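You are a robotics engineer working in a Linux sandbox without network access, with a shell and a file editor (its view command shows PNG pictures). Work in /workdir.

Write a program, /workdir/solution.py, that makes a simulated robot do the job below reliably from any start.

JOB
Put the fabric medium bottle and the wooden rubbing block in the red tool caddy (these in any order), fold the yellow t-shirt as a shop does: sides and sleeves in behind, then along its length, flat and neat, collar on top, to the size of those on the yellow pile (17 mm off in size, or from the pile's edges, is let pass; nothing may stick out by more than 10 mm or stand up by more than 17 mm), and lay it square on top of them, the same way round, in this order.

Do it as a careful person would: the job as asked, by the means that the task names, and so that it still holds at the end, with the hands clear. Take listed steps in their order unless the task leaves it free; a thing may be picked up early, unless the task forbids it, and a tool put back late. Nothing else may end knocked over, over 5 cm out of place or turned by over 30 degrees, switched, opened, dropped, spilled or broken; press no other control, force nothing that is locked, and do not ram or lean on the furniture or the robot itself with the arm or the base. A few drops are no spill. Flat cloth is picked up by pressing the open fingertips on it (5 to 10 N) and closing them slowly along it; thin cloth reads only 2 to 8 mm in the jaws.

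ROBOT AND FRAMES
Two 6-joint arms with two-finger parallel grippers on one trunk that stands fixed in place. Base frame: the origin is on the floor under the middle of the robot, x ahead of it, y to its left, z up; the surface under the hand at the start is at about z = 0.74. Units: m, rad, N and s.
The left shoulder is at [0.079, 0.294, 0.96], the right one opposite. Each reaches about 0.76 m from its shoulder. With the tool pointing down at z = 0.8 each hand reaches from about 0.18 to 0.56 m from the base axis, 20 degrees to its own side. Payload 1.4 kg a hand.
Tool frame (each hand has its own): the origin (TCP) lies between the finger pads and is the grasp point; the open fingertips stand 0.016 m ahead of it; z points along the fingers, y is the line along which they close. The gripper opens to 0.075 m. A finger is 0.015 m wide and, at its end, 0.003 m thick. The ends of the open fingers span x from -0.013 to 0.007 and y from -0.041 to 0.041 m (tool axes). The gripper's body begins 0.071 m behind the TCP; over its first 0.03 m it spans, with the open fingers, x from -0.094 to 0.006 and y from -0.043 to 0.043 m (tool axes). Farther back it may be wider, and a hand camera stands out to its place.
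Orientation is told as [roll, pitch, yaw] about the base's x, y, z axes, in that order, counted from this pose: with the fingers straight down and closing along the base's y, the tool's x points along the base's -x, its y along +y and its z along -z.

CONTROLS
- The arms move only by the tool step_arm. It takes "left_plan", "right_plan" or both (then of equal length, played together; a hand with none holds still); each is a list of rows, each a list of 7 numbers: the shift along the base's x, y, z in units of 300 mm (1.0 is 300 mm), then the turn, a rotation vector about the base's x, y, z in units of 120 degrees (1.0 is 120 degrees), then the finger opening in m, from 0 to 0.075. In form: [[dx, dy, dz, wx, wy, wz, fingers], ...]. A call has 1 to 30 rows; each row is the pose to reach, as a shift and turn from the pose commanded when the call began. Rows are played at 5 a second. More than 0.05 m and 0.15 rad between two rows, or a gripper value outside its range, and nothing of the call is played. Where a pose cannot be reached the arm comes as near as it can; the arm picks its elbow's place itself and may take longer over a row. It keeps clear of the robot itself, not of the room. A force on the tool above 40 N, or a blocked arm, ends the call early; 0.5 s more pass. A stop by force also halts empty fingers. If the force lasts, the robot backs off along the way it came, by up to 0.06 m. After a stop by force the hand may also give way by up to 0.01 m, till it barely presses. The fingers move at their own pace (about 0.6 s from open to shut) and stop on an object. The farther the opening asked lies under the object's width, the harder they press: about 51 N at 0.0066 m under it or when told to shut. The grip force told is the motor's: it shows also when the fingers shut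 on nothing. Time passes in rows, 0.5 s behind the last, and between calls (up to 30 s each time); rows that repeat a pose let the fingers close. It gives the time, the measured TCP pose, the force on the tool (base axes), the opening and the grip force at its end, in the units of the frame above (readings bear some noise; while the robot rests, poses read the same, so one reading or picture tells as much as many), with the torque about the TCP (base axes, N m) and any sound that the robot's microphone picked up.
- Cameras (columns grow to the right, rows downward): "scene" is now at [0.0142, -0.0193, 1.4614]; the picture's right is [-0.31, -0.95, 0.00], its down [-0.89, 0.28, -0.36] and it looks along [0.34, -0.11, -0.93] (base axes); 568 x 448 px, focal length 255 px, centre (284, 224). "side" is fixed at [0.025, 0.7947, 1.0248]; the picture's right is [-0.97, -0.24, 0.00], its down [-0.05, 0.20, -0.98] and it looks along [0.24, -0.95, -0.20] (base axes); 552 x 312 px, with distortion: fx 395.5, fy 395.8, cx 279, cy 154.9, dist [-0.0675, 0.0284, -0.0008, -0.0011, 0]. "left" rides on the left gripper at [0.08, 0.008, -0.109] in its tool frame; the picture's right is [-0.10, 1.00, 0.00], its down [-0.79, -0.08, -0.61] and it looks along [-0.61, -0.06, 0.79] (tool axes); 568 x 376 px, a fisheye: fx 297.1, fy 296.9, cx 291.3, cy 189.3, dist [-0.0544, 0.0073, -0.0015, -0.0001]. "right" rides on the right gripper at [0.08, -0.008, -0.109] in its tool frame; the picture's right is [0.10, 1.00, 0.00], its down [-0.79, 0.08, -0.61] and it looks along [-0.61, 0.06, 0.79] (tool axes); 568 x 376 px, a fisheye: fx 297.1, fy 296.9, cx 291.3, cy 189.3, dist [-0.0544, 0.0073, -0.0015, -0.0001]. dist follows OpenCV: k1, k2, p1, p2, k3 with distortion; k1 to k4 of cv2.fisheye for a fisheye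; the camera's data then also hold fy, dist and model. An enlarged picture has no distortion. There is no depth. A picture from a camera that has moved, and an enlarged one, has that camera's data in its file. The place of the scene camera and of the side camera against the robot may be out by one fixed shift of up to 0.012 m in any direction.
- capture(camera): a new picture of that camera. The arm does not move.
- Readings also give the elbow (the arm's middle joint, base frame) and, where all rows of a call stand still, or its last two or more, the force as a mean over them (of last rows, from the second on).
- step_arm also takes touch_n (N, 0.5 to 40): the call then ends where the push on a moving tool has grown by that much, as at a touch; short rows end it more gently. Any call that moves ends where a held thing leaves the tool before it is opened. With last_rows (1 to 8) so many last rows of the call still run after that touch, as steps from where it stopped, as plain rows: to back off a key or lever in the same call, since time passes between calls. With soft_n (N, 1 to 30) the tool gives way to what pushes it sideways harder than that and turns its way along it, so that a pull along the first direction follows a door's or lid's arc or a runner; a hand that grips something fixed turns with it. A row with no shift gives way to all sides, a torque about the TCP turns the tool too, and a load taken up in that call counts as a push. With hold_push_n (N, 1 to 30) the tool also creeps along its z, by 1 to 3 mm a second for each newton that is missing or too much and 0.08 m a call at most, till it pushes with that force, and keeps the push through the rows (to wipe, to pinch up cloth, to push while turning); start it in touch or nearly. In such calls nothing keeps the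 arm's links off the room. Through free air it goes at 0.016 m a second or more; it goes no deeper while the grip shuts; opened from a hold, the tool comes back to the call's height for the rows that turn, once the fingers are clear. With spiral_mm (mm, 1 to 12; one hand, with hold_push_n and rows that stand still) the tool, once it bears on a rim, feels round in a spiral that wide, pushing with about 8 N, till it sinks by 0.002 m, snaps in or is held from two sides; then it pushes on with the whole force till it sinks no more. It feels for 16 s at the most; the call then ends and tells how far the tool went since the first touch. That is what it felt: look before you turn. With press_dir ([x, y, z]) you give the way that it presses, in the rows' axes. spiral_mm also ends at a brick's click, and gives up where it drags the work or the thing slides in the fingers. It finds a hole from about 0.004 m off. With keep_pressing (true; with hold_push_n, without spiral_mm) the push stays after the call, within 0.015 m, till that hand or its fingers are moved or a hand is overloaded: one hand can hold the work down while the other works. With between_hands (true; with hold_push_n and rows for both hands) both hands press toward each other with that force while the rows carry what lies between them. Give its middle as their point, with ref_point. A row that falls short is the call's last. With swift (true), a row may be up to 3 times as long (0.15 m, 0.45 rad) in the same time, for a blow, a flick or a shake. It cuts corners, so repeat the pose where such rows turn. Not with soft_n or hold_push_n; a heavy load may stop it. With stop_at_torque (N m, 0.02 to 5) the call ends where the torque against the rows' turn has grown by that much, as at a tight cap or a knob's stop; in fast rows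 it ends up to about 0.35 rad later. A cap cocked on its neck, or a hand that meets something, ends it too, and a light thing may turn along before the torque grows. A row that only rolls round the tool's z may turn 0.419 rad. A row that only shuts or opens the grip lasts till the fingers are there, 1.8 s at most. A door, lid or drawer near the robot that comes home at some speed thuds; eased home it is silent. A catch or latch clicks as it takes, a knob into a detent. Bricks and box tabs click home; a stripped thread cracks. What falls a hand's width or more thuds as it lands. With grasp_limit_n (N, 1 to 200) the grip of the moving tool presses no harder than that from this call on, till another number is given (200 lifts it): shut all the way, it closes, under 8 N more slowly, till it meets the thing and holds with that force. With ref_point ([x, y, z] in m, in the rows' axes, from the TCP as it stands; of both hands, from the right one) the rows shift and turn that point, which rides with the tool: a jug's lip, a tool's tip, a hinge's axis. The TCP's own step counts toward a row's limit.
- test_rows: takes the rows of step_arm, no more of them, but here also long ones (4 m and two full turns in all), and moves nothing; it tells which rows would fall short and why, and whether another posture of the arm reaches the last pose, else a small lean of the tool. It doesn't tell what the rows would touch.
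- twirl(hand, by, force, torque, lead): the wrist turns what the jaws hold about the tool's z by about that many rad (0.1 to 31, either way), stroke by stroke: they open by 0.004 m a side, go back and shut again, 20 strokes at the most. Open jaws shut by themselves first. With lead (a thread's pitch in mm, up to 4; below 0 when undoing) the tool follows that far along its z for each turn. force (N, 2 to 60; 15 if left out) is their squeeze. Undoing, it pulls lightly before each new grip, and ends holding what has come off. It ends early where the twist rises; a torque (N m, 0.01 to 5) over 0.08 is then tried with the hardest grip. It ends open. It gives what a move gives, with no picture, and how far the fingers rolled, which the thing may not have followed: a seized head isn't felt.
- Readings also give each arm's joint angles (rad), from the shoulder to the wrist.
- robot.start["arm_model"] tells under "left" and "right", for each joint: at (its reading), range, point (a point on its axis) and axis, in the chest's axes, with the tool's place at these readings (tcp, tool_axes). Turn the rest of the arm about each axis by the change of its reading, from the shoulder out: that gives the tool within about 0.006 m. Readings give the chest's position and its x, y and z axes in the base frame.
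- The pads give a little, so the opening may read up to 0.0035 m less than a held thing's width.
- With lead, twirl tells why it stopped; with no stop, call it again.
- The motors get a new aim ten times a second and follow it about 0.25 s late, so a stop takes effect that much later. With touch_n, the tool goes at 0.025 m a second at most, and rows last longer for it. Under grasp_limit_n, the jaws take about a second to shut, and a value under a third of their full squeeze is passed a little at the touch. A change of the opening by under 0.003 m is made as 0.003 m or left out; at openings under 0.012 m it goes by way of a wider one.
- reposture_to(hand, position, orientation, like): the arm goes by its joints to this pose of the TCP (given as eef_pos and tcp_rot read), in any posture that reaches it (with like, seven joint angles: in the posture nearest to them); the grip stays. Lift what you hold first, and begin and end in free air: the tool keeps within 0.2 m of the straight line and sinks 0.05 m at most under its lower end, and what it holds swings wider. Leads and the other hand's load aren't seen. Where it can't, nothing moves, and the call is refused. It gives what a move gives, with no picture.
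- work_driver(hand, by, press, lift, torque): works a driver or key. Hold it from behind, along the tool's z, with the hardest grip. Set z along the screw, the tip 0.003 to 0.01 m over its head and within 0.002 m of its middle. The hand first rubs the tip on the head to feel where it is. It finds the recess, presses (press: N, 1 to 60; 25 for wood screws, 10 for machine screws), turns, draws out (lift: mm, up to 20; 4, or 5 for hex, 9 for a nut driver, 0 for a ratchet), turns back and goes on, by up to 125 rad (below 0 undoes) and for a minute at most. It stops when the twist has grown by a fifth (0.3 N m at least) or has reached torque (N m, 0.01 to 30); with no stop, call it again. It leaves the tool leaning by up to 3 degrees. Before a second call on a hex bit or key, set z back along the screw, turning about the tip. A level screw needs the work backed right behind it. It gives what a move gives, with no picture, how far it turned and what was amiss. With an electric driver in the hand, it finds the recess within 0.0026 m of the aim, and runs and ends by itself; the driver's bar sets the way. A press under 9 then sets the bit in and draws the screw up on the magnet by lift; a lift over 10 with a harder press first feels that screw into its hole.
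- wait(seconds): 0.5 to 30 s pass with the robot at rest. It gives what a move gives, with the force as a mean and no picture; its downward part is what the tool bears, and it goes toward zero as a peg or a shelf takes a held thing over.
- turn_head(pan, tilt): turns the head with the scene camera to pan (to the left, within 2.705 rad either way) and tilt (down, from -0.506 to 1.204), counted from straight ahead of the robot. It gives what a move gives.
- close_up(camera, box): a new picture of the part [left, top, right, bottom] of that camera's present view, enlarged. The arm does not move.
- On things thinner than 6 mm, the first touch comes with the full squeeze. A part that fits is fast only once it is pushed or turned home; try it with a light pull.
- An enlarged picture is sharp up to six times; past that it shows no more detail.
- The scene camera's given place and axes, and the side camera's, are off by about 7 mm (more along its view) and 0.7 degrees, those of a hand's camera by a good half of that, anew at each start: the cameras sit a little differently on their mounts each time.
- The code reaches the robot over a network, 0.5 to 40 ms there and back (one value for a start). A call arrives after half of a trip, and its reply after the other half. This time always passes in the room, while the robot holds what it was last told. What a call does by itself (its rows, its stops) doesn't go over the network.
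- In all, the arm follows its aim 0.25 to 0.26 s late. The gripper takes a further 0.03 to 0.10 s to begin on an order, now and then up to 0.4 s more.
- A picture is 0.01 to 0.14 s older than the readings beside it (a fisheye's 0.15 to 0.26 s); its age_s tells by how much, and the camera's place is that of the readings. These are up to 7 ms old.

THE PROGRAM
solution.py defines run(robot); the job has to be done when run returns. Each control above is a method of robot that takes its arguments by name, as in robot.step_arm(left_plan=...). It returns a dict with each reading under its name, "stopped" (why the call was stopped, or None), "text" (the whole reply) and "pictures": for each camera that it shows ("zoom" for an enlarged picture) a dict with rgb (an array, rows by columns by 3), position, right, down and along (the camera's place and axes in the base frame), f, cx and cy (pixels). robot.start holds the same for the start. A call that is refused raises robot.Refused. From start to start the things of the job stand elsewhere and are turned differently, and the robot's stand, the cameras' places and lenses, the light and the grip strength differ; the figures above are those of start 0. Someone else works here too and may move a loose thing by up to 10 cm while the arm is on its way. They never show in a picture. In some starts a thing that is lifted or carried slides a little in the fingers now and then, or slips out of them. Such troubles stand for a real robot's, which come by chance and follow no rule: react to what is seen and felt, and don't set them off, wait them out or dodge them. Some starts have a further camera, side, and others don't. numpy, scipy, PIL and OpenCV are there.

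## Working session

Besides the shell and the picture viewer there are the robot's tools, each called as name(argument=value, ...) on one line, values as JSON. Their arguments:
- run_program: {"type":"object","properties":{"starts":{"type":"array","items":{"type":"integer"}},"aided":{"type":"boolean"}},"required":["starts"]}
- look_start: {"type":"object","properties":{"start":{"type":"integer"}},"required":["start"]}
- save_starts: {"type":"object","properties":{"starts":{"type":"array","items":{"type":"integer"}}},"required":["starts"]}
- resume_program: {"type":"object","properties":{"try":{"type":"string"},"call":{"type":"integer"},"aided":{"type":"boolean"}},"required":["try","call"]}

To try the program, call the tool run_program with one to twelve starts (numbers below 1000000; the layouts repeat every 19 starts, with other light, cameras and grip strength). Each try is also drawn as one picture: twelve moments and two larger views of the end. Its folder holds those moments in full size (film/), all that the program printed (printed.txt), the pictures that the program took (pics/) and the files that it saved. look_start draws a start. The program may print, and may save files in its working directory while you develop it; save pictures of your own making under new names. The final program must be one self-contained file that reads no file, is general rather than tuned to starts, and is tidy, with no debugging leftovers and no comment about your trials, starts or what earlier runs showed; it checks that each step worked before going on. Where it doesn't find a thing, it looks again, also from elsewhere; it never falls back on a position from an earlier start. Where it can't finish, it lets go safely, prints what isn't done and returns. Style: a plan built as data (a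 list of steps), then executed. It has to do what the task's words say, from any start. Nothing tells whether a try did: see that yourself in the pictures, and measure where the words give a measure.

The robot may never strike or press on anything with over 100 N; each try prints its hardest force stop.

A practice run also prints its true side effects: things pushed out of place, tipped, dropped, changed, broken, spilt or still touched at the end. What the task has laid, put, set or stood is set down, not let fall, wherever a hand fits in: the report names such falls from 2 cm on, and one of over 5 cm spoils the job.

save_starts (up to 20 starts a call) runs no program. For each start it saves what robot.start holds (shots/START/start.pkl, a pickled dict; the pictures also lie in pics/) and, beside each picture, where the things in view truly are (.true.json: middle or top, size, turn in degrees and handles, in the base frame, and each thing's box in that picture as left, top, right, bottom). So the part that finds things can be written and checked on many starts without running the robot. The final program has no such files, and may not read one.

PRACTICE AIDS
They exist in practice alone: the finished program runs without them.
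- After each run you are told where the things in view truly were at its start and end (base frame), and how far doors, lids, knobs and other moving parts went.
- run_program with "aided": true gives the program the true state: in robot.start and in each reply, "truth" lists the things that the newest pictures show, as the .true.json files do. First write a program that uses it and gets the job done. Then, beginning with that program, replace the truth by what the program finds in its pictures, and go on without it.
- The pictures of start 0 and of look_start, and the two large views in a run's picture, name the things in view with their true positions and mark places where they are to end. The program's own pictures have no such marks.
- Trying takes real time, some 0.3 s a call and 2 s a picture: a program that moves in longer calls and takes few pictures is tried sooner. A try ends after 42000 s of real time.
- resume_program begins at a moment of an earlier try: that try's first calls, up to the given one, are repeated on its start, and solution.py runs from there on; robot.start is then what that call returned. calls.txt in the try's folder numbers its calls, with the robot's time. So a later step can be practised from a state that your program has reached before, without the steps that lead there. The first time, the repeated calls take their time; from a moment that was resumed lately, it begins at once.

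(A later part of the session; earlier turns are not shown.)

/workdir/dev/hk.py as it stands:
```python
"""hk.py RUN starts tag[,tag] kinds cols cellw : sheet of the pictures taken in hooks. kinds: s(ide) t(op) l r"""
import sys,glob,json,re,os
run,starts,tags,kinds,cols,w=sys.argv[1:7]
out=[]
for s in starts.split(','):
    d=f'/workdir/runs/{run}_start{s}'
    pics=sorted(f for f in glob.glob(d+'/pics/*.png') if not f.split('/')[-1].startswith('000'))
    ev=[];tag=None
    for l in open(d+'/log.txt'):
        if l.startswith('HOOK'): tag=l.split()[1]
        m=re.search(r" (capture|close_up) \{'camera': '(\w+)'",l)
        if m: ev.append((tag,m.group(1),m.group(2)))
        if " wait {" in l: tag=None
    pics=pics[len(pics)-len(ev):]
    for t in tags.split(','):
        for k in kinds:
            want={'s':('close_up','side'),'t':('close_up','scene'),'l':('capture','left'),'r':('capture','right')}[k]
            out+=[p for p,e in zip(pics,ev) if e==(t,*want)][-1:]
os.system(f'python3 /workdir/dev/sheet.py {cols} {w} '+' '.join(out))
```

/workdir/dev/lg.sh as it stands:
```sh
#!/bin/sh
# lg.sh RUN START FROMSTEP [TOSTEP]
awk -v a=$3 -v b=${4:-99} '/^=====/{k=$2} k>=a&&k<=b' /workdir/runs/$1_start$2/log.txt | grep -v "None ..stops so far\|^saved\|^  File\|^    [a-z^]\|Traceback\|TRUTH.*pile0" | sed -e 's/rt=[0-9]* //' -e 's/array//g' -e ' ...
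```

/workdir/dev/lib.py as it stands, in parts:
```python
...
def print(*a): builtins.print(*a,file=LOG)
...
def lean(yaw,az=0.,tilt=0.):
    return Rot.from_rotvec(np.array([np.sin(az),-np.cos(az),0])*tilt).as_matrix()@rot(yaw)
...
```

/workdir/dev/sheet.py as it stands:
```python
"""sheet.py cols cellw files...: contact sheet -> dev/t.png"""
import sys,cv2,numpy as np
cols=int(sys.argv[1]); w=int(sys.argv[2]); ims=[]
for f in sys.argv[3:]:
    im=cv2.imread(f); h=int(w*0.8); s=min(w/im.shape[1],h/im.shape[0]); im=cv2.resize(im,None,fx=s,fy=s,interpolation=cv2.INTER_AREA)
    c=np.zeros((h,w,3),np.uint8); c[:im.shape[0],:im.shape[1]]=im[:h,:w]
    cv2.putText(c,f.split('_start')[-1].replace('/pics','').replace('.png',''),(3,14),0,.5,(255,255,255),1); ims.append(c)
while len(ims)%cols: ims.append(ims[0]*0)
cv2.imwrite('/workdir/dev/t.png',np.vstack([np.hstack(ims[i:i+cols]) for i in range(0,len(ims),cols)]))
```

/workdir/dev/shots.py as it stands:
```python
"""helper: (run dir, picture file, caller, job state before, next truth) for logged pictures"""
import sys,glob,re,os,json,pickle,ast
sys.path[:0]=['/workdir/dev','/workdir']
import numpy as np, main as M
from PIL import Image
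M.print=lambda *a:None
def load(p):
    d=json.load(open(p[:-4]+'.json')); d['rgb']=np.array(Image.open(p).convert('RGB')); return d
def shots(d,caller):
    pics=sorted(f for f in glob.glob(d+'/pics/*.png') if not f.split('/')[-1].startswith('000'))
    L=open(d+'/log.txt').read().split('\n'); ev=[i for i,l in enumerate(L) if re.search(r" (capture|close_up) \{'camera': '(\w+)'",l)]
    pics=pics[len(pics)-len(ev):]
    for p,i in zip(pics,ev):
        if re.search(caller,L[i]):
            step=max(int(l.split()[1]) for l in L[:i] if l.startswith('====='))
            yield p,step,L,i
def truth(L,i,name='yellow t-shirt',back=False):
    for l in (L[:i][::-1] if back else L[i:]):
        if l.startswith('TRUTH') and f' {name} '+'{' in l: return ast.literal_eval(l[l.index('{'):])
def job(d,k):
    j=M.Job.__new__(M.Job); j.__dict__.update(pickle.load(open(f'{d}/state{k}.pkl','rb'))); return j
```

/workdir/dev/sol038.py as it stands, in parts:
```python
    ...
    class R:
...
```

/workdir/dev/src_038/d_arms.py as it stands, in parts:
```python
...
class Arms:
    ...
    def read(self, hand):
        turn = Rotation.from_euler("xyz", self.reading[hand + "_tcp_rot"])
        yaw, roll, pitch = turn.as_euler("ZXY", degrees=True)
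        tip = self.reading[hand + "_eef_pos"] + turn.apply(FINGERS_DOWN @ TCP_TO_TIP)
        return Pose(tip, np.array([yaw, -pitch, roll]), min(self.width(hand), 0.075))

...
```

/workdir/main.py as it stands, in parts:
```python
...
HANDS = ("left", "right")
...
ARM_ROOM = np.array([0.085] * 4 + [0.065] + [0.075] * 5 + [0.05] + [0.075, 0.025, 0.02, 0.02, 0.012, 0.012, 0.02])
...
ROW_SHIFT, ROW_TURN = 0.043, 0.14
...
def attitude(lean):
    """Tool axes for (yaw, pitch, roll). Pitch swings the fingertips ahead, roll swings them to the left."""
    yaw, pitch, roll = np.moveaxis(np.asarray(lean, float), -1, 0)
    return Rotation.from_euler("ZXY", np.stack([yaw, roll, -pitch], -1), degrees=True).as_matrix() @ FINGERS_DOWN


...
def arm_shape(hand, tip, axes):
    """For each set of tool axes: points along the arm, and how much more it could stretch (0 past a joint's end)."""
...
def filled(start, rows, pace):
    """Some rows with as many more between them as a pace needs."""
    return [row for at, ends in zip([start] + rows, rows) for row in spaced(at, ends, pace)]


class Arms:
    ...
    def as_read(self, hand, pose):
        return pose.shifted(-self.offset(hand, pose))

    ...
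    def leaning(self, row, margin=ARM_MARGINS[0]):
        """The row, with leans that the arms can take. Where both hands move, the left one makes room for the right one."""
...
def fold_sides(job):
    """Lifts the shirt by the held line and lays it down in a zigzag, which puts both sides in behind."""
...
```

```bash
cd /workdir/dev; cat > an92.py <<'E'
from shots import *
from builtins import print
np.set_printoptions(precision=0,suppress=True,linewidth=200)
for d in sorted(glob.glob('/workdir/runs/03[45678]_*')):
    t=open(d+'/log.txt').read()
    if 'saved 5' not in t: continue
    s=t.split('===== 3')[1].split('===== 6')[0]; L=s.split('\n')
    w=lambda l:float(re.search(r' w=(\S+)',l)[1])*1000
    g=[f"{re.search(r' ([LR]) p=',l)[1]}{w(l):.1f}" for l in L if 'grip<pinch' in l]
    c=[f"{w(l):.1f}" for l in s.split('===== 5')[1].split('\n') if 'carry_cloth' in l and ' w=' in l][-2:]
    T=truth(t.split('===== 5')[1].split('\n'),0); k=np.array(T['corners']); k=k[np.argsort(k[:,0])]
    a=k[2:,:2].mean(0)-k[:2,:2].mean(0); a/=np.linalg.norm(a); n=np.array([-a[1],a[0]]); o=k[:,:2].mean(0)
    f=lambda x:(np.array(x)[...,:2]-o)@n*1000
    wd=re.search(r'^width (\S+)',t,re.M)
    print(d[14:].ljust(12),' '.join(g).ljust(22),'end',*c,'top %2.0f'%((T['top_z']-.74)*1000),'w hem %3.0f sh %3.0f seen %3.0f'%(abs(np.diff(f(k[:2]))[0]),abs(np.diff(f(k[2:]))[0]),float(wd[1])*1000 if wd else 0),'own',f(T['own_corners']),'neck %3.0f'%f(T['neck']),T['lies_open'],'LEANT' if 'leant' in s else '')
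E
python3 an92.py
```

```text
034_start10  L4.2 R3.9              end 3.9 3.9 top 181 w hem 108 sh 204 seen 164 own [-36.  54. 102. -59.] neck -87 0.39 
034_start12  L2.7 R3.2              end 2.6 3.2 top 181 w hem 117 sh 219 seen 163 own [-37.  58. 110. -52.] neck -88 0.41 
034_start18  L2.9 R4.3              end 2.9 4.3 top 182 w hem  98 sh 202 seen 165 own [-30.  38. 101. -55.] neck -102 0.37 
034_start2   L4.1 L3.1 R3.3         end 3.1 3.2 top 183 w hem  74 sh 192 seen 174 own [-19.  25.  96. -42.] neck -81 0.32 LEANT
034_start4   L3.6 R3.8              end 3.4 3.6 top 172 w hem 103 sh 217 seen 162 own [-30.  39. 108. -50.] neck -87 0.38 
034_start9   L3.2 R3.6              end 3.0 3.4 top 176 w hem  96 sh 221 seen 165 own [-27.  32. 111. -53.] neck -93 0.39 
035_start10  L3.6 R4.2              end 3.3 4.2 top 25 w hem 166 sh 147 seen 172 own [ 27. -13.  64. -58.] neck  -4 0.5 
035_start12  L2.9 R3.2              end 2.7 3.2 top 23 w hem 168 sh 151 seen 173 own [ 34.  -3.  66. -59.] neck  20 0.51 
035_start18  L3.1 R4.6              end 2.9 4.3 top 25 w hem 188 sh 167 seen 175 own [ 39. -37.  75. -42.] neck  -6 0.51 
035_start2   L4.4 L3.2 R3.9         end 3.1 3.7 top 21 w hem 168 sh 175 seen 173 own [ 13. -23.  68. -62.] neck  -9 0.5 LEANT
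035_start4   L3.0 R3.6              end 2.7 3.6 top 22 w hem 172 sh 168 seen 169 own [ 18. -15.  67. -62.] neck  -5 0.5 
036_start10  L3.9 R3.9              end 3.3 3.9 top 20 w hem 167 sh 174 seen 172 own [ 25. -11.  67. -60.] neck  -1 0.51 
036_start28  L3.0 R3.6              end 3.0 3.6 top 29 w hem 166 sh 159 seen 169 own [ 49.  -0.  76. -56.] neck  -8 0.49 
036_start4   L4.9 R4.6              end 2.9 4.6 top 22 w hem 172 sh 168 seen 167 own [ 21. -25.  68. -73.] neck  -6 0.49 
036_start40  L3.4 L4.1 R4.8         end 3.8 4.7 top 23 w hem 175 sh 159 seen 174 own [ 39. -14.  70. -66.] neck   1 0.51 LEANT
036_start7   L3.9 R4.8              end 3.7 4.6 top 24 w hem 178 sh 161 seen 171 own [ 27. -27.  74. -65.] neck  -9 0.5 
037_start12  L3.1 R6.1              end 2.9 4.1 top 21 w hem 192 sh 184 seen 191 own [ 49. -34.  50. -47.] neck  -2 0.56 
037_start14  L3.4 L3.1 R3.4         end 2.8 3.4 top 23 w hem 193 sh 179 seen 182 own [ 44. -38.  66. -50.] neck  -9 0.53 
037_start17  L3.2 R3.4              end 3.0 3.3 top 30 w hem 185 sh 179 seen 181 own [ 55. -22.  71. -27.] neck  -9 0.53 
037_start4   L3.6 R3.8              end 3.4 3.8 top 21 w hem 181 sh 169 seen 175 own [ 33. -17.  70. -64.] neck -13 0.51 
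037_start40  L4.2 L5.4 R3.4         end 2.8 3.4 top 26 w hem 198 sh 187 seen 184 own [ 38. -75.  59. -44.] neck -14 0.54 LEANT
037_start9   L4.2 R3.6              end 4.0 3.6 top 27 w hem 188 sh 163 seen 182 own [ 43. -34.  62. -55.] neck  -6 0.52 
038_start12  L3.2 R4.1              end 3.2 3.9 top 25 w hem 201 sh 172 seen 184 own [ 56. -63.  68. -48.] neck  -6 0.54 
038_start14  L3.7 L2.8 R4.7         end 2.8 4.7 top 28 w hem 195 sh 186 seen 198 own [ 36. -64.  35. -49.] neck  -8 0.57 
038_start17  L4.7 R4.1              end 2.9 4.0 top 20 w hem 193 sh 185 seen 192 own [ 42. -27.  58. -34.] neck  -7 0.56 
038_start4   L3.4 R4.7              end 3.2 4.6 top 25 w hem 169 sh 159 seen 171 own [ 30. -19.  79. -59.] neck  -9 0.5 
038_start40  L4.2 L2.9 R3.4         end 1.8 3.4 top 38 w hem 163 sh 189 seen 184 own [ 18. -23.  40. -48.] neck   3 0.53 LEANT
038_start9   L3.6 R3.4              end 3.2 3.2 top 24 w hem 187 sh 177 seen 180 own [ 43. -24.  67. -54.] neck  -8 0.53 
```

```bash
cd /workdir; grep -B2 -h "leant" runs/03[4-8]_*/log.txt | grep -v "^--" | sed 's/rt=[0-9]* //; s/ g=.*//' | cut -c1-150; cat > dev/an93.py <<'E'
from shots import *
from main import *
from builtins import print
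np.set_printoptions(precision=3,suppress=True,linewidth=190)
for rs in sys.argv[1:]:
    j=job('/workdir/runs/'+rs,4); arms=j.arms
    print('==',rs,{h:(arms.aim[h].tip,arms.aim[h].lean.round()) for h in HANDS}, 'elbows',arms.reading['left_elbow'],arms.reading['right_elbow'])
    class Stop(Exception): pass
    def carry(job,ways,pace):
        rows=filled(arms.aim,[arms.leaning(r) for r in filled(arms.aim,[dict(zip(ways,leg)) for leg in zip(*ways.values())],pace)],ROW_SHIFT)
        for k,row in enumerate(rows):
            sh={h:arm_shape(h,arms.as_read(h,row[h]).tip,attitude([row[h].lean]))[0][0] for h in HANDS}
            g=np.linalg.norm(sh['left'][:,None]-sh['right'],axis=2)-ARM_ROOM-ARM_ROOM[:,None]; i,jj=np.unravel_index(g.argmin(),g.shape)
            if k<14: print(k,row['left'].tip,row['left'].lean.round(),row['right'].lean.round(),'gap',round(g.min(),3),i,jj,sh['left'][i],sh['right'][jj],'Lelbow',sh['left'][4],'Lfore',sh['left'][10])
        raise Stop
    M.carry_cloth=carry
    try: M.fold_sides(j)
    except Stop: pass
E
cd dev; python3 an93.py 038_start40 038_start14
```

```text
#109 t=127.8 move<carry_cloth n=20 L p=[0.2925 0.0159 1.0977] e=[ 8 -2  0] lean=[ -5  16 -18] F=[1.2, 0.7, -5.7] w=0.0031
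#109 t=127.8 move<carry_cloth n=20 R p=[ 0.6474 -0.0135  1.0839] e=[ -4   1 -14] lean=[-4 68 16] F=[2.0, 2.6, 3.5] w=0.0032
    ! None ['the left forearm leant on something, up to 10 N']
#118 t=144.4 move<carry_cloth n=21 L p=[ 0.3007 -0.0551  0.7502] e=[ 6  5 -5] lean=[ -3  -4 -29] F=[4.4, -3.6, -2.8] w=0.0031
#118 t=144.4 move<carry_cloth n=21 R p=[ 0.6759 -0.0939  0.7553] e=[ 0 -1  0] lean=[-10  42   8] F=[-1.7, -1.3, 5.6] w=0.0037
    ! None ['the left forearm leant on something, up to 9 N']
#110 t=130.3 move<carry_cloth n=21 L p=[0.3087 0.0187 1.099 ] e=[8 1 1] lean=[ -3  16 -18] F=[0.8, -0.3, -3.5] w=0.004
#110 t=130.3 move<carry_cloth n=21 R p=[ 0.6748 -0.0128  1.088 ] e=[ -2   2 -10] lean=[ 0 73 16] F=[-7.6, -4.8, -3.6] w=0.0047
    ! None ['the left forearm leant on something, up to 18 N']
#108 t=128.4 move<carry_cloth n=22 L p=[0.3075 0.0123 1.1053] e=[10  0  1] lean=[ -6  22 -15] F=[-1.1, 5.1, -8.3] w=0.0029
#108 t=128.4 move<carry_cloth n=22 R p=[ 0.6639 -0.0172  1.0877] e=[ -6   3 -16] lean=[-3 68 21] F=[8.9, 6.2, 6.0] w=0.0034
    ! None ['the left forearm leant on something, up to 10 N']
#109 t=130.5 move<carry_cloth n=24 L p=[0.3041 0.0131 1.1022] e=[ 6  1 -2] lean=[ -4  17 -17] F=[0.9, -1.5, -2.1] w=0.0018
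#109 t=130.5 move<carry_cloth n=24 R p=[ 0.6778 -0.0178  1.0899] e=[ -3   4 -14] lean=[-2 75 14] F=[8.8, 5.1, 2.2] w=0.0034
    ! None ['the left forearm leant on something, up to 11 N']
== 038_start40 {'left': (array([ 0.263, -0.127,  0.751]), array([ -1.,   0., -13.])), 'right': (array([ 0.631, -0.134,  0.742]), array([-5., 31.,  1.]))} elbows [0.1699, 0.117, 1.1399] [0.307, -0.2142, 1.0681]
0 [ 0.263 -0.125  0.77 ] [ -1.   0. -13.] [-5. 31.  1.] gap 0.025 11 3 [ 0.288 -0.076  0.954] [ 0.259 -0.231  1.05 ] Lelbow [0.166 0.125 1.149] Lfore [ 0.28  -0.064  1.026]
1 [ 0.262 -0.123  0.79 ] [ -1.   0. -13.] [-5. 31.  1.] gap 0.019 11 3 [ 0.287 -0.074  0.973] [ 0.257 -0.231  1.053] Lelbow [0.162 0.132 1.156] Lfore [ 0.28  -0.062  1.046]
2 [ 0.265 -0.113  0.812] [ -1.   0. -12.] [-5. 33.  1.] gap 0.016 11 3 [ 0.29  -0.068  0.996] [ 0.253 -0.229  1.058] Lelbow [0.159 0.141 1.164] Lfore [ 0.283 -0.057  1.069]
3 [ 0.267 -0.103  0.835] [ -2.   0. -11.] [-5. 35.  4.] gap 0.021 11 3 [ 0.293 -0.062  1.019] [ 0.248 -0.23   1.069] Lelbow [0.157 0.149 1.171] Lfore [ 0.287 -0.052  1.092]
4 [ 0.27  -0.094  0.857] [ -2.   0. -10.] [-5. 37.  4.] gap 0.021 11 3 [ 0.296 -0.056  1.042] [ 0.245 -0.228  1.071] Lelbow [0.155 0.157 1.176] Lfore [ 0.29  -0.047  1.115]
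5 [ 0.273 -0.084  0.879] [-2.  0. -9.] [-6. 39.  7.] gap 0.018 11 7 [ 0.299 -0.05   1.065] [ 0.383 -0.173  1.144] Lelbow [0.153 0.163 1.18 ] Lfore [ 0.293 -0.042  1.138]
6 [ 0.275 -0.075  0.902] [ -2.   2. -11.] [-6. 43.  7.] gap 0.017 17 7 [ 0.329 -0.082  1.098] [ 0.373 -0.168  1.155] Lelbow [0.144 0.181 1.192] Lfore [ 0.288 -0.023  1.16 ]
7 [ 0.278 -0.065  0.924] [ -3.   2. -16.] [-6. 47.  3.] gap 0.02 17 7 [ 0.335 -0.055  1.121] [ 0.365 -0.158  1.162] Lelbow [0.135 0.204 1.204] Lfore [0.288 0.005 1.178]
8 [ 0.279 -0.06   0.936] [ -3.   1. -14.] [-6. 47.  8.] gap 0.019 17 8 [ 0.34  -0.057  1.131] [ 0.407 -0.144  1.161] Lelbow [0.139 0.199 1.201] Lfore [0.294 0.001 1.191]
9 [ 0.28  -0.055  0.947] [ -3.   0. -12.] [-7. 47. 12.] gap 0.017 17 8 [ 0.345 -0.059  1.141] [ 0.404 -0.15   1.168] Lelbow [0.144 0.194 1.198] Lfore [ 0.3   -0.004  1.204]
10 [ 0.283 -0.046  0.969] [ -3.   6. -12.] [-7. 51. 12.] gap 0.021 17 8 [ 0.327 -0.052  1.169] [ 0.396 -0.144  1.177] Lelbow [0.13  0.208 1.206] Lfore [0.281 0.008 1.228]
11 [ 0.285 -0.036  0.992] [ -3.   4. -14.] [-7. 55. 12.] gap 0.017 14 7 [ 0.3   -0.087  1.116] [ 0.344 -0.159  1.19 ] Lelbow [0.132 0.214 1.207] Lfore [0.291 0.022 1.249]
12 [ 0.286 -0.031  1.003] [ -4.   3. -13.] [-4. 56. 14.] gap 0.017 14 7 [ 0.303 -0.084  1.126] [ 0.342 -0.163  1.195] Lelbow [0.136 0.211 1.205] Lfore [0.296 0.024 1.26 ]
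13 [ 0.288 -0.027  1.014] [ -4.   2. -13.] [-1. 57. 15.] gap 0.017 14 7 [ 0.306 -0.081  1.136] [ 0.34  -0.168  1.199] Lelbow [0.141 0.207 1.203] Lfore [0.302 0.025 1.272]
== 038_start14 {'left': (array([ 0.274, -0.127,  0.751]), array([  0.,   0., -13.])), 'right': (array([ 0.641, -0.128,  0.741]), array([-6., 31., -2.]))} elbows [0.1809, 0.1131, 1.1289] [0.3162, -0.211, 1.0419]
0 [ 0.275 -0.125  0.77 ] [  0.   0. -13.] [-6. 33. -2.] gap 0.022 11 3 [ 0.305 -0.078  0.946] [ 0.263 -0.228  1.04 ] Lelbow [0.177 0.12  1.138] Lfore [ 0.298 -0.066  1.019]
1 [ 0.275 -0.124  0.789] [  0.   0. -13.] [-6. 33.  1.] gap 0.022 11 3 [ 0.306 -0.077  0.965] [ 0.26  -0.233  1.048] Lelbow [0.174 0.126 1.145] Lfore [ 0.299 -0.065  1.038]
2 [ 0.277 -0.114  0.812] [ -0.   0. -12.] [-6. 35.  1.] gap 0.02 11 3 [ 0.308 -0.071  0.988] [ 0.256 -0.231  1.055] Lelbow [0.171 0.135 1.154] Lfore [ 0.301 -0.06   1.061]
3 [ 0.279 -0.105  0.834] [ -0.   0. -11.] [-6. 37.  1.] gap 0.02 11 3 [ 0.31  -0.065  1.012] [ 0.252 -0.228  1.06 ] Lelbow [0.168 0.143 1.162] Lfore [ 0.303 -0.055  1.085]
4 [ 0.281 -0.095  0.857] [ -1.   0. -10.] [-7. 39.  4.] gap 0.017 11 7 [ 0.312 -0.058  1.035] [ 0.394 -0.175  1.123] Lelbow [0.165 0.151 1.168] Lfore [ 0.306 -0.05   1.108]
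5 [ 0.282 -0.085  0.879] [ -1.   0. -12.] [-7. 41.  4.] gap 0.017 17 7 [ 0.349 -0.091  1.066] [ 0.389 -0.171  1.133] Lelbow [0.159 0.166 1.179] Lfore [ 0.306 -0.033  1.129]
6 [ 0.284 -0.076  0.902] [ -1.   4. -11.] [-7. 43.  8.] gap 0.017 17 7 [ 0.338 -0.083  1.093] [ 0.381 -0.172  1.145] Lelbow [0.148 0.178 1.19 ] Lfore [ 0.295 -0.024  1.154]
7 [ 0.285 -0.071  0.913] [ -2.   5. -14.] [-8. 46.  5.] gap 0.017 17 7 [ 0.336 -0.07   1.105] [ 0.376 -0.164  1.149] Lelbow [0.141 0.192 1.197] Lfore [ 0.29  -0.009  1.162]
8 [ 0.286 -0.066  0.924] [ -2.   6. -16.] [-8. 49.  2.] gap 0.018 17 7 [ 0.334 -0.056  1.117] [ 0.371 -0.157  1.152] Lelbow [0.134 0.204 1.204] Lfore [0.286 0.006 1.17 ]
9 [ 0.288 -0.056  0.947] [ -2.   2. -16.] [-8. 49.  8.] gap 0.018 17 8 [ 0.351 -0.05   1.135] [ 0.411 -0.144  1.155] Lelbow [0.142 0.201 1.201] Lfore [0.303 0.007 1.194]
10 [ 0.289 -0.046  0.969] [ -2.   6. -15.] [-8. 53.  8.] gap 0.019 17 8 [ 0.339 -0.043  1.162] [ 0.403 -0.138  1.164] Lelbow [0.132 0.212 1.207] Lfore [0.291 0.017 1.218]
11 [ 0.291 -0.037  0.992] [ -3.   6. -14.] [-3. 55.  8.] gap 0.018 14 7 [ 0.307 -0.089  1.109] [ 0.354 -0.163  1.18 ] Lelbow [0.132 0.214 1.207] Lfore [0.293 0.022 1.242]
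12 [ 0.293 -0.027  1.014] [ -3.  10. -19.] [-3. 59.  8.] gap 0.018 14 7 [ 0.302 -0.068  1.137] [ 0.347 -0.159  1.186] Lelbow [0.113 0.24  1.217] Lfore [0.278 0.054 1.257]
13 [ 0.295 -0.017  1.037] [ -4.   6. -18.] [-4. 61. 15.] gap 0.016 14 7 [ 0.311 -0.062  1.158] [ 0.342 -0.163  1.194] Lelbow [0.127 0.23  1.212] Lfore [0.295 0.055 1.282]
```

```bash
cd /workdir; ls runs/038_start40/film; python3 dev/sheet.py 3 620 runs/038_start40/film/0[3-5]* runs/038_start40/pics/000_scene.png runs/038_start40/pics/000_side.png runs/038_start14/pics/000_side.png
```

```text
00_0s.png
01_17s.png
02_35s.png
03_58s.png
04_80s.png
05_106s.png
06_125s.png
07_162s.png
08_208s.png
09_257s.png
10_321s.png
11_386s.png
```

View /workdir/dev/t.png

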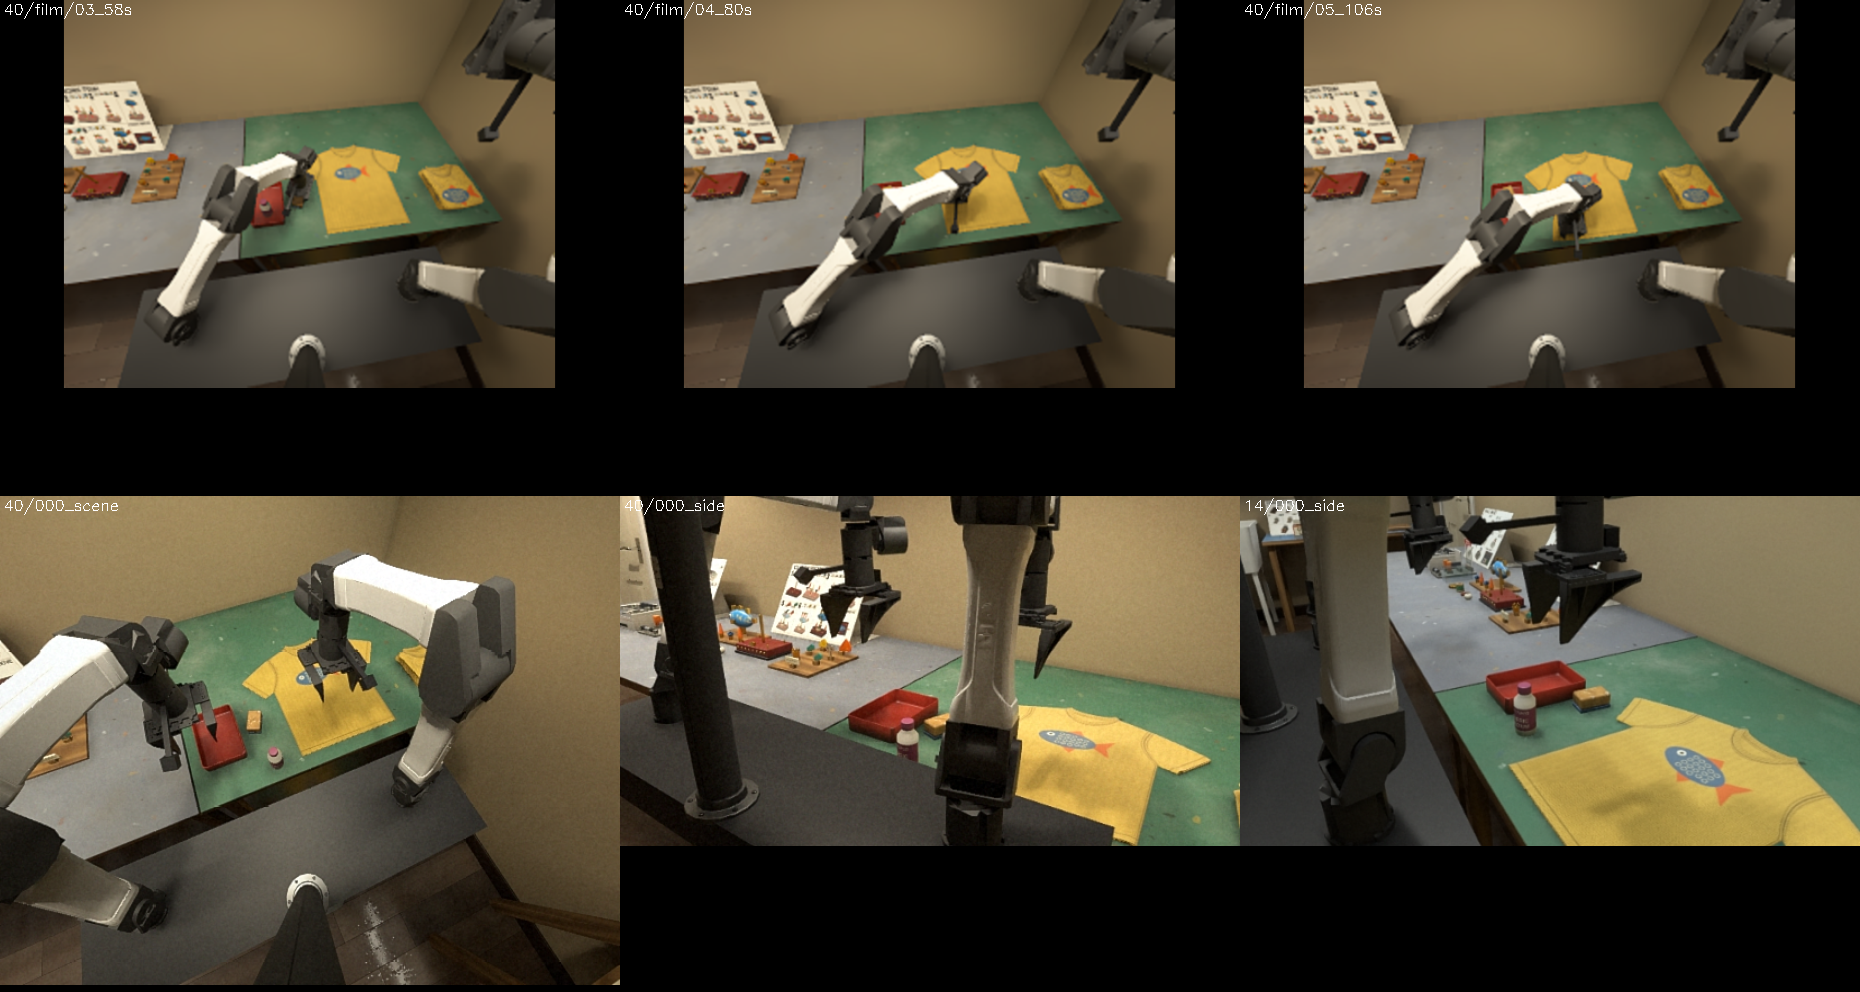

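```bash
cd /workdir; for s in 4 12 9; do W=170 dev/lg.sh 038 $s 6 6 | grep "^width\|^held\|grip<\|carry_cloth\|let_go" | sed 's/rt=[0-9]* //; s/ g=.*//; s/t=[0-9.]* //'; grep -h "TRUTH \(strip\|top\|folded\) yellow" runs/038_start$s/log.txt | sed -E "s/.*TRUTH (\S+).*'own_corners': (.*), 'lies.*'neck': (.*)}/\1 \2 \3/"; done; python3 dev/hk.py 038 4,12,9 strip,top,folded s 3 620
```

```text
width 0.1707884733694899 Frame(origin=([ 0.7444, -0.1529]), angle=np.float64(-4.29017066423977)) [[-0.0001 -0.0076]
held {'left': ([-0.2202, 0.0567]), 'right': ([-0.223 , -0.0564])}
#136 grip<pinch n=1 L p=[ 0.529 -0.0799 0.749 ] e=[ 6 -7 6] lean=[-93 44 2] F=[-3.1, 1.8, 9.2] w=0.007
#136 grip<pinch n=1 R p=[ 0.5178 -0.1924 0.7483] e=[1 6 6] lean=[78 38 3] F=[-2.2, -1.1, 8.1] w=0.0034
#138 move<carry_cloth n=23 L p=[ 0.3232 -0.0639 0.7567] e=[ 2 -2 -4] lean=[-99 38 0] F=[3.0, 0.5, 2.8] w=0.0042
#138 move<carry_cloth n=23 R p=[ 0.307 -0.1772 0.7598] e=[-5 2 -1] lean=[79 36 1] F=[0.4, -2.5, 2.8] w=0.0034
#142 move<let_go n=3 L p=[ 0.3088 -0.0656 0.7856] e=[ 4 -5 -5] lean=[-99 39 0] F=[2.8, -1.9, -3.3] w=0.0241
#142 move<let_go n=3 R p=[ 0.3007 -0.1752 0.79 ] e=[ 4 3 -1] lean=[78 37 -1] F=[-1.1, -1.4, -3.5] w=0.0243
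#145 park<let_go reposture_to {'hand': 'left', 'position': [0.3625229403573176, 0.4231299904596276, 1.1384232664014793], 'orientation': [-2.7755575615628914e-17, 
#146 park<let_go reposture_to {'hand': 'right', 'position': [0.41579463221420104, -0.41612210643304554, 1.263368366347675], 'orientation': [1.942890293094024e-16,
strip [[0.325, -0.082, 0.742], [0.31, -0.13, 0.742], [0.644, -0.059, 0.741], [0.644, -0.197, 0.751]] [0.736, -0.155, 0.742]
top [[0.377, -0.055, 0.741], [0.355, -0.121, 0.741], [0.435, -0.053, 0.741], [0.419, -0.186, 0.754]] [0.511, -0.157, 0.742]
folded [[0.377, -0.055, 0.741], [0.355, -0.121, 0.741], [0.436, -0.053, 0.741], [0.42, -0.186, 0.752]] [0.511, -0.157, 0.742]
width 0.18379611696295647 Frame(origin=([ 0.6856, -0.1618]), angle=np.float64(-4.423364976368758)) [[-0.0001 -0.0079]
held {'left': ([-0.2198, 0.0566]), 'right': ([-0.2191, -0.0559])}
#143 grip<pinch n=1 L p=[ 0.4708 -0.0885 0.7493] e=[ 5 -7 6] lean=[-99 40 2] F=[-6.5, 4.0, 8.1] w=0.0078
#143 grip<pinch n=1 R p=[ 0.4628 -0.2006 0.7487] e=[3 5 6] lean=[78 37 -1] F=[-5.0, -2.2, 8.3] w=0.0065
#145 move<carry_cloth n=20 L p=[ 0.2668 -0.0706 0.76 ] e=[ 0 0 -1] lean=[-99 38 0] F=[1.9, 2.0, 4.3] w=0.0075
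#145 move<carry_cloth n=20 R p=[ 0.2536 -0.1854 0.7622] e=[-5 1 1] lean=[79 36 1] F=[-0.1, -1.8, 3.3] w=0.0063
#149 move<let_go n=3 L p=[ 0.2545 -0.073 0.7869] e=[ 3 -4 -4] lean=[-99 39 0] F=[1.0, -0.6, -3.3] w=0.0243
#149 move<let_go n=3 R p=[ 0.2455 -0.181 0.7907] e=[3 5 0] lean=[79 37 -1] F=[0.3, -1.6, -3.4] w=0.0243
#152 park<let_go reposture_to {'hand': 'left', 'position': [0.3667913983872509, 0.41542547871718505, 1.1367017949813227], 'orientation': [-2.7755575615628914e-17,
#153 park<let_go reposture_to {'hand': 'right', 'position': [0.4129359540663328, -0.4081050964769895, 1.2790033861644383], 'orientation': [1.942890293094024e-16, 
strip [[0.26, -0.073, 0.742], [0.255, -0.192, 0.741], [0.599, -0.081, 0.741], [0.593, -0.196, 0.747]] [0.682, -0.159, 0.742]
top [[0.294, -0.051, 0.741], [0.282, -0.165, 0.741], [0.381, -0.07, 0.741], [0.372, -0.18, 0.751]] [0.46, -0.145, 0.742]
folded [[0.294, -0.051, 0.741], [0.281, -0.165, 0.741], [0.381, -0.07, 0.741], [0.372, -0.18, 0.749]] [0.46, -0.145, 0.742]
width 0.18038088744672817 Frame(origin=([ 0.745 , -0.1617]), angle=np.float64(-5.106131050725419)) [[ 0. -0.0009]
held {'left': ([-0.2205, 0.0565]), 'right': ([-0.2207, -0.0584])}
#121 grip<pinch n=1 L p=[ 0.5304 -0.0857 0.7506] e=[ 3 -6 6] lean=[-93 42 -1] F=[5.8, -1.8, 8.5] w=0.008
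#121 grip<pinch n=1 R p=[ 0.52 -0.2002 0.7485] e=[1 3 6] lean=[78 37 2] F=[-0.1, -1.7, 8.7] w=0.0072
#123 move<carry_cloth n=21 L p=[ 0.3224 -0.0671 0.7573] e=[-2 -2 -4] lean=[-99 39 0] F=[1.6, 0.8, 2.8] w=0.0076
#123 move<carry_cloth n=21 R p=[ 0.3078 -0.1834 0.761 ] e=[-6 0 0] lean=[79 36 1] F=[0.0, -0.8, 2.4] w=0.007
#127 move<let_go n=3 L p=[ 0.3088 -0.0692 0.7847] e=[ 1 -5 -6] lean=[-99 39 1] F=[5.7, -3.3, -3.3] w=0.0236
#127 move<let_go n=3 R p=[ 0.3019 -0.1819 0.7914] e=[4 0 0] lean=[78 37 -1] F=[-0.2, -0.3, -3.2] w=0.024
#130 park<let_go reposture_to {'hand': 'left', 'position': [0.36092789629348226, 0.41681560445904414, 1.1299282187320485], 'orientation': [-2.7755575615628914e-17
#131 park<let_go reposture_to {'hand': 'right', 'position': [0.4096895036621453, -0.41113438329073343, 1.2696795542726327], 'orientation': [1.942890293094024e-16,
strip [[0.314, -0.074, 0.742], [0.309, -0.141, 0.741], [0.652, -0.075, 0.741], [0.643, -0.196, 0.745]] [0.736, -0.157, 0.742]
top [[0.354, -0.095, 0.741], [0.364, -0.149, 0.741], [0.426, -0.063, 0.741], [0.421, -0.179, 0.76]] [0.511, -0.143, 0.742]
folded [[0.357, -0.095, 0.742], [0.365, -0.149, 0.741], [0.43, -0.065, 0.741], [0.422, -0.18, 0.759]] [0.513, -0.145, 0.742]
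```

View /workdir/dev/t.png

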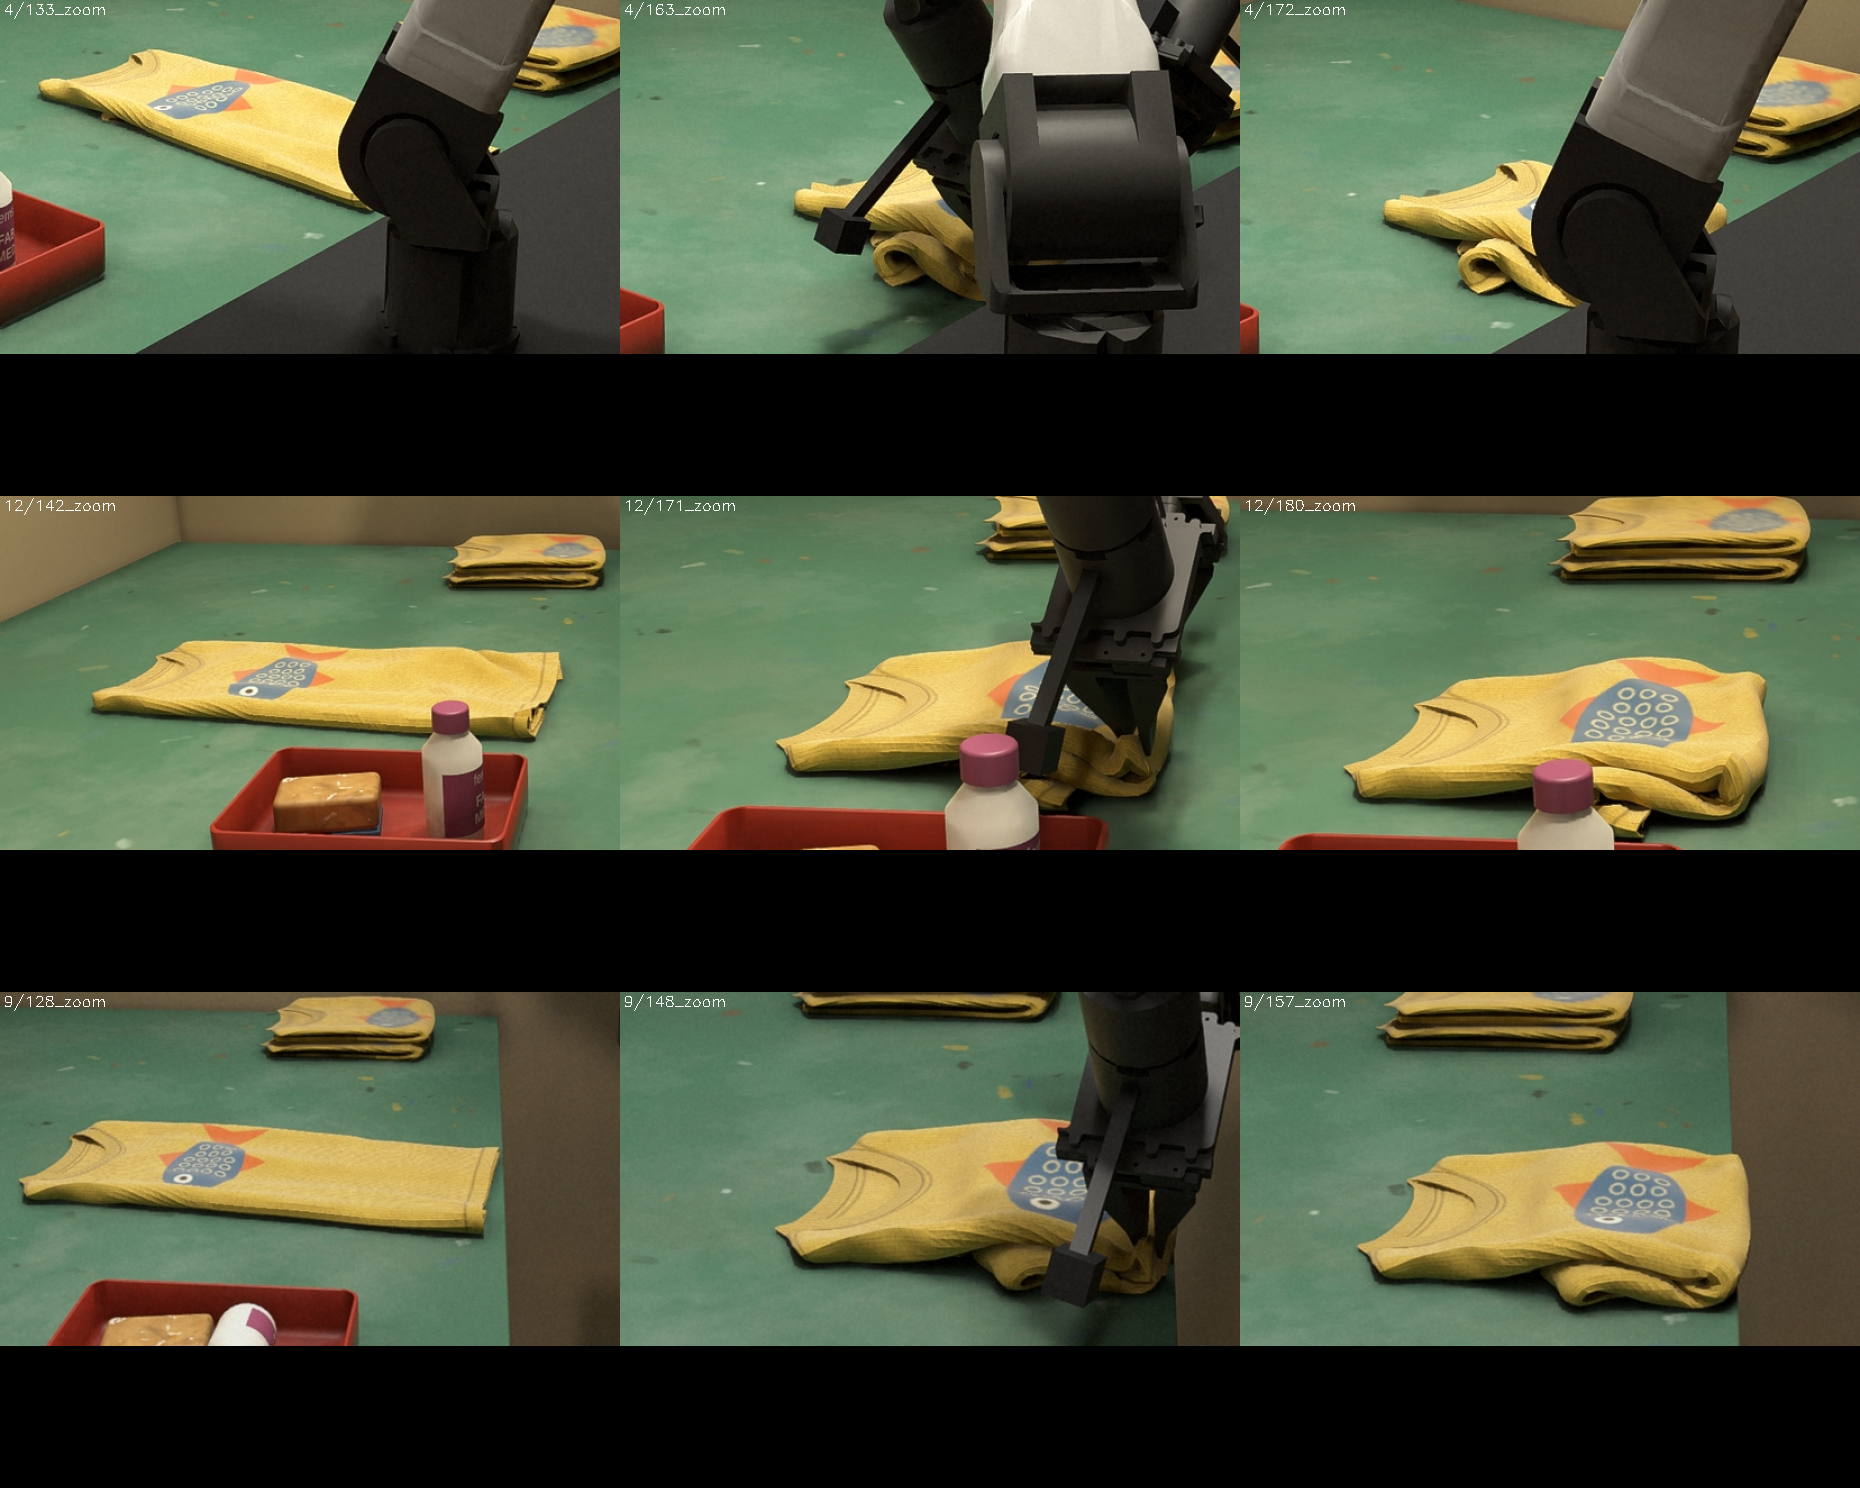

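```bash
cd /workdir/dev; cat > an94.py <<'E'
from shots import *
from builtins import print
np.set_printoptions(precision=0,suppress=True,linewidth=200)
def own(T):
    k=np.array(T['corners']); k=k[np.argsort(k[:,0])]
    nk=np.array(T['neck'][:2]); a=k[2:,:2].mean(0)-k[:2,:2].mean(0); a/=np.linalg.norm(a); R=np.array([a,[-a[1],a[0]]]); o=k[:,:2].mean(0)
    f=lambda x:(np.array(x)[...,:2]-o)@R.T*1000
    return 'top %2.0f'%((T['top_z']%1-(.74 if T['centre'][2]<.78 else .782))*1000),'w %3.0f %3.0f'%(abs(np.diff(f(k[:2])[:,1])[0]),abs(np.diff(f(k[2:])[:,1])[0])),'hem',*f(T['own_corners'][:2]),'slv',f(T['own_corners'][2:])[:,1]
w=lambda l:float(re.search(r' w=(\S+)',l)[1])*1000
for d in sorted(glob.glob('/workdir/runs/%s_*'%sys.argv[1])):
    t=open(d+'/log.txt').read()
    for step in(6,9):
        if f'saved {step}' not in t: continue
        s=t.split(f'===== {step}')[1].split('=====')[0]; L=s.split('\n')
        g=[f"{re.search(r' ([LR]) p=',l)[1]}{w(l):.1f}" for l in L if 'grip<pinch' in l]
        c=[f"{w(l):.1f}" for l in L if 'carry_cloth' in l and ' w=' in l][-2:]
        T=truth(L,len(L),back=True)
        print(d[14:].ljust(12) if step==6 else '   laid'.ljust(12),' '.join(g).ljust(20),'end',*c,*own(T))
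E
python3 an94.py '03[5678]'
```

```text
035_start10  L4.8 R3.9            end 4.5 3.9 top 42 w 172 173 hem [16. 12.] [ 17. -34.] slv [ 24. -49.]
   laid      L4.2 R4.2            end 4.2 3.9 top 38 w 158 191 hem [104.  31.] [106. -38.] slv [ 37. -21.]
035_start12  L7.1 R3.9            end 6.6 3.7 top 40 w 156 201 hem [-7. 40.] [35. -2.] slv [ 45. -36.]
   laid      L6.8 R2.2 R2.6       end 6.6 2.4 top 40 w 158 202 hem [89. 55.] [ 97. -17.] slv [ 39. -37.]
035_start18  L7.2 R7.2            end 7.0 4.6 top 42 w 174 200 hem [17. 40.] [  4. -46.] slv [ 52. -20.]
   laid      L8.2 R3.1            end 7.9 2.9 top 36 w 166 209 hem [92. 47.] [109. -53.] slv [ 52. -12.]
035_start2   L5.5 R4.8            end 5.0 4.7 top 41 w 172 195 hem [ 4. 17.] [  4. -21.] slv [ 12. -39.]
   laid      L2.9 R6.4            end 2.7 6.3 top 43 w 167 175 hem [98. 14.] [105. -29.] slv [ 9. 10.]
035_start4   L7.0 R4.6            end 6.1 4.4 top 46 w 167 175 hem [48. 61.] [29.  8.] slv [ 64. -65.]
   laid      L6.8 R4.6            end 6.5 4.4 top 36 w 158 178 hem [64. 65.] [ 98. -46.] slv [ 63. -61.]
036_start10  L5.1 R3.6            end 5.1 3.6 top 39 w 171 174 hem [-45.  36.] [-47.   2.] slv [ 66. -53.]
   laid      L6.0 R5.1            end 6.0 4.8 top 31 w 167 176 hem [85. 25.] [ 93. -24.] slv [ 61. -55.]
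036_start28  L7.0 R6.1            end 6.8 6.1 top 40 w 169 166 hem [-28.  38.] [-9.  3.] slv [ 68. -57.]
   laid      L4.7 R7.8            end 4.6 7.6 top 30 w 159 181 hem [90. 35.] [ 95. -25.] slv [ 60. -54.]
036_start4   L6.5 R3.6            end 6.3 3.4 top 39 w 166 168 hem [-57.  37.] [-52.  -8.] slv [ 66. -68.]
036_start40  L5.8 R6.4            end 5.6 6.2 top 42 w 176 162 hem [-76.  22.] [-58. -33.] slv [ 70. -61.]
   laid      L7.3 R6.8            end 7.0 6.7 top 32 w 176 185 hem [101.  36.] [103. -28.] slv [ 70. -49.]
036_start7   L6.1 R4.4            end 6.0 4.3 top 37 w 164 165 hem [-54.  22.] [-58. -27.] slv [ 78. -60.]
   laid      L7.3 R7.0            end 7.0 6.8 top 31 w 166 168 hem [85. 22.] [ 90. -30.] slv [ 68. -65.]
037_start12  L7.1 R6.6            end 6.8 3.7 top 40 w 183 198 hem [-7. 49.] [  8. -44.] slv [ 33. -34.]
   laid      L6.0 R6.0            end 5.8 5.8 top 32 w 176 217 hem [106.  71.] [ 99. -39.] slv [ 38. -29.]
037_start14  L4.7 R6.5            end 4.7 6.5 top 37 w 176 185 hem [-55.  13.] [-23. -36.] slv [ 59. -45.]
037_start17  L5.6 R6.8            end 5.6 6.6 top 42 w 185 187 hem [-42.  35.] [-27. -27.] slv [ 55. -33.]
037_start4   L8.4 R4.4            end 8.2 4.4 top 36 w 179 170 hem [-23.  48.] [-6. -1.] slv [ 64. -56.]
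037_start40  L4.6 R6.2            end 4.6 3.1 top 39 w 186 246 hem [26. 53.] [ 11. -69.] slv [  6. -10.]
   laid      L7.6 R4.6            end 7.1 4.4 top 31 w 169 241 hem [89. 41.] [106. -78.] slv [-11. -12.]
037_start9   L7.2 R4.8            end 7.0 4.8 top 38 w 176 212 hem [-35.  50.] [-22. -34.] slv [ 34. -40.]
   laid      L8.4 R6.0            end 8.0 5.6 top 33 w 170 222 hem [103.  58.] [106. -38.] slv [ 25. -41.]
038_start12  L7.8 R6.5            end 7.5 6.3 top 39 w 181 174 hem [-61.  72.] [-64. -42.] slv [ 61. -49.]
   laid      L5.8 R7.7            end 5.6 7.3 top 28 w 171 190 hem [61. 89.] [ 95. -29.] slv [ 58. -44.]
038_start14  L4.7 R6.5            end 4.7 6.5 top 37 w 202 191 hem [-38.  17.] [-18. -80.] slv [ 26. -41.]
038_start17  L7.2 R5.4            end 7.0 5.4 top 36 w 192 193 hem [-28.  22.] [ -7. -28.] slv [ 51. -31.]
   laid      L8.6 R7.4            end 5.1 7.0 top 42 w 205 189 hem [35. 27.] [ 95. -37.] slv [40. 12.]
038_start4   L7.0 R3.4            end 4.2 3.4 top 46 w 178 163 hem [-41.  67.] [-51.  -2.] slv [ 79. -54.]
038_start40  L3.6 R7.6            end 3.5 4.7 top 52 w 192 197 hem [-30.   7.] [  7. -31.] slv [ 36. -41.]
   laid      L5.0 R8.0            end 4.8 7.6 top 44 w 160 204 hem [102.  30.] [ 83. -20.] slv [ 37. -38.]
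038_start9   L8.0 R7.2            end 7.6 7.0 top 39 w 178 178 hem [-49.  28.] [-37. -25.] slv [ 64. -51.]
   laid      L7.4 R6.2            end 7.2 6.0 top 29 w 169 207 hem [101.  75.] [105. -23.] slv [ 58. -54.]
```

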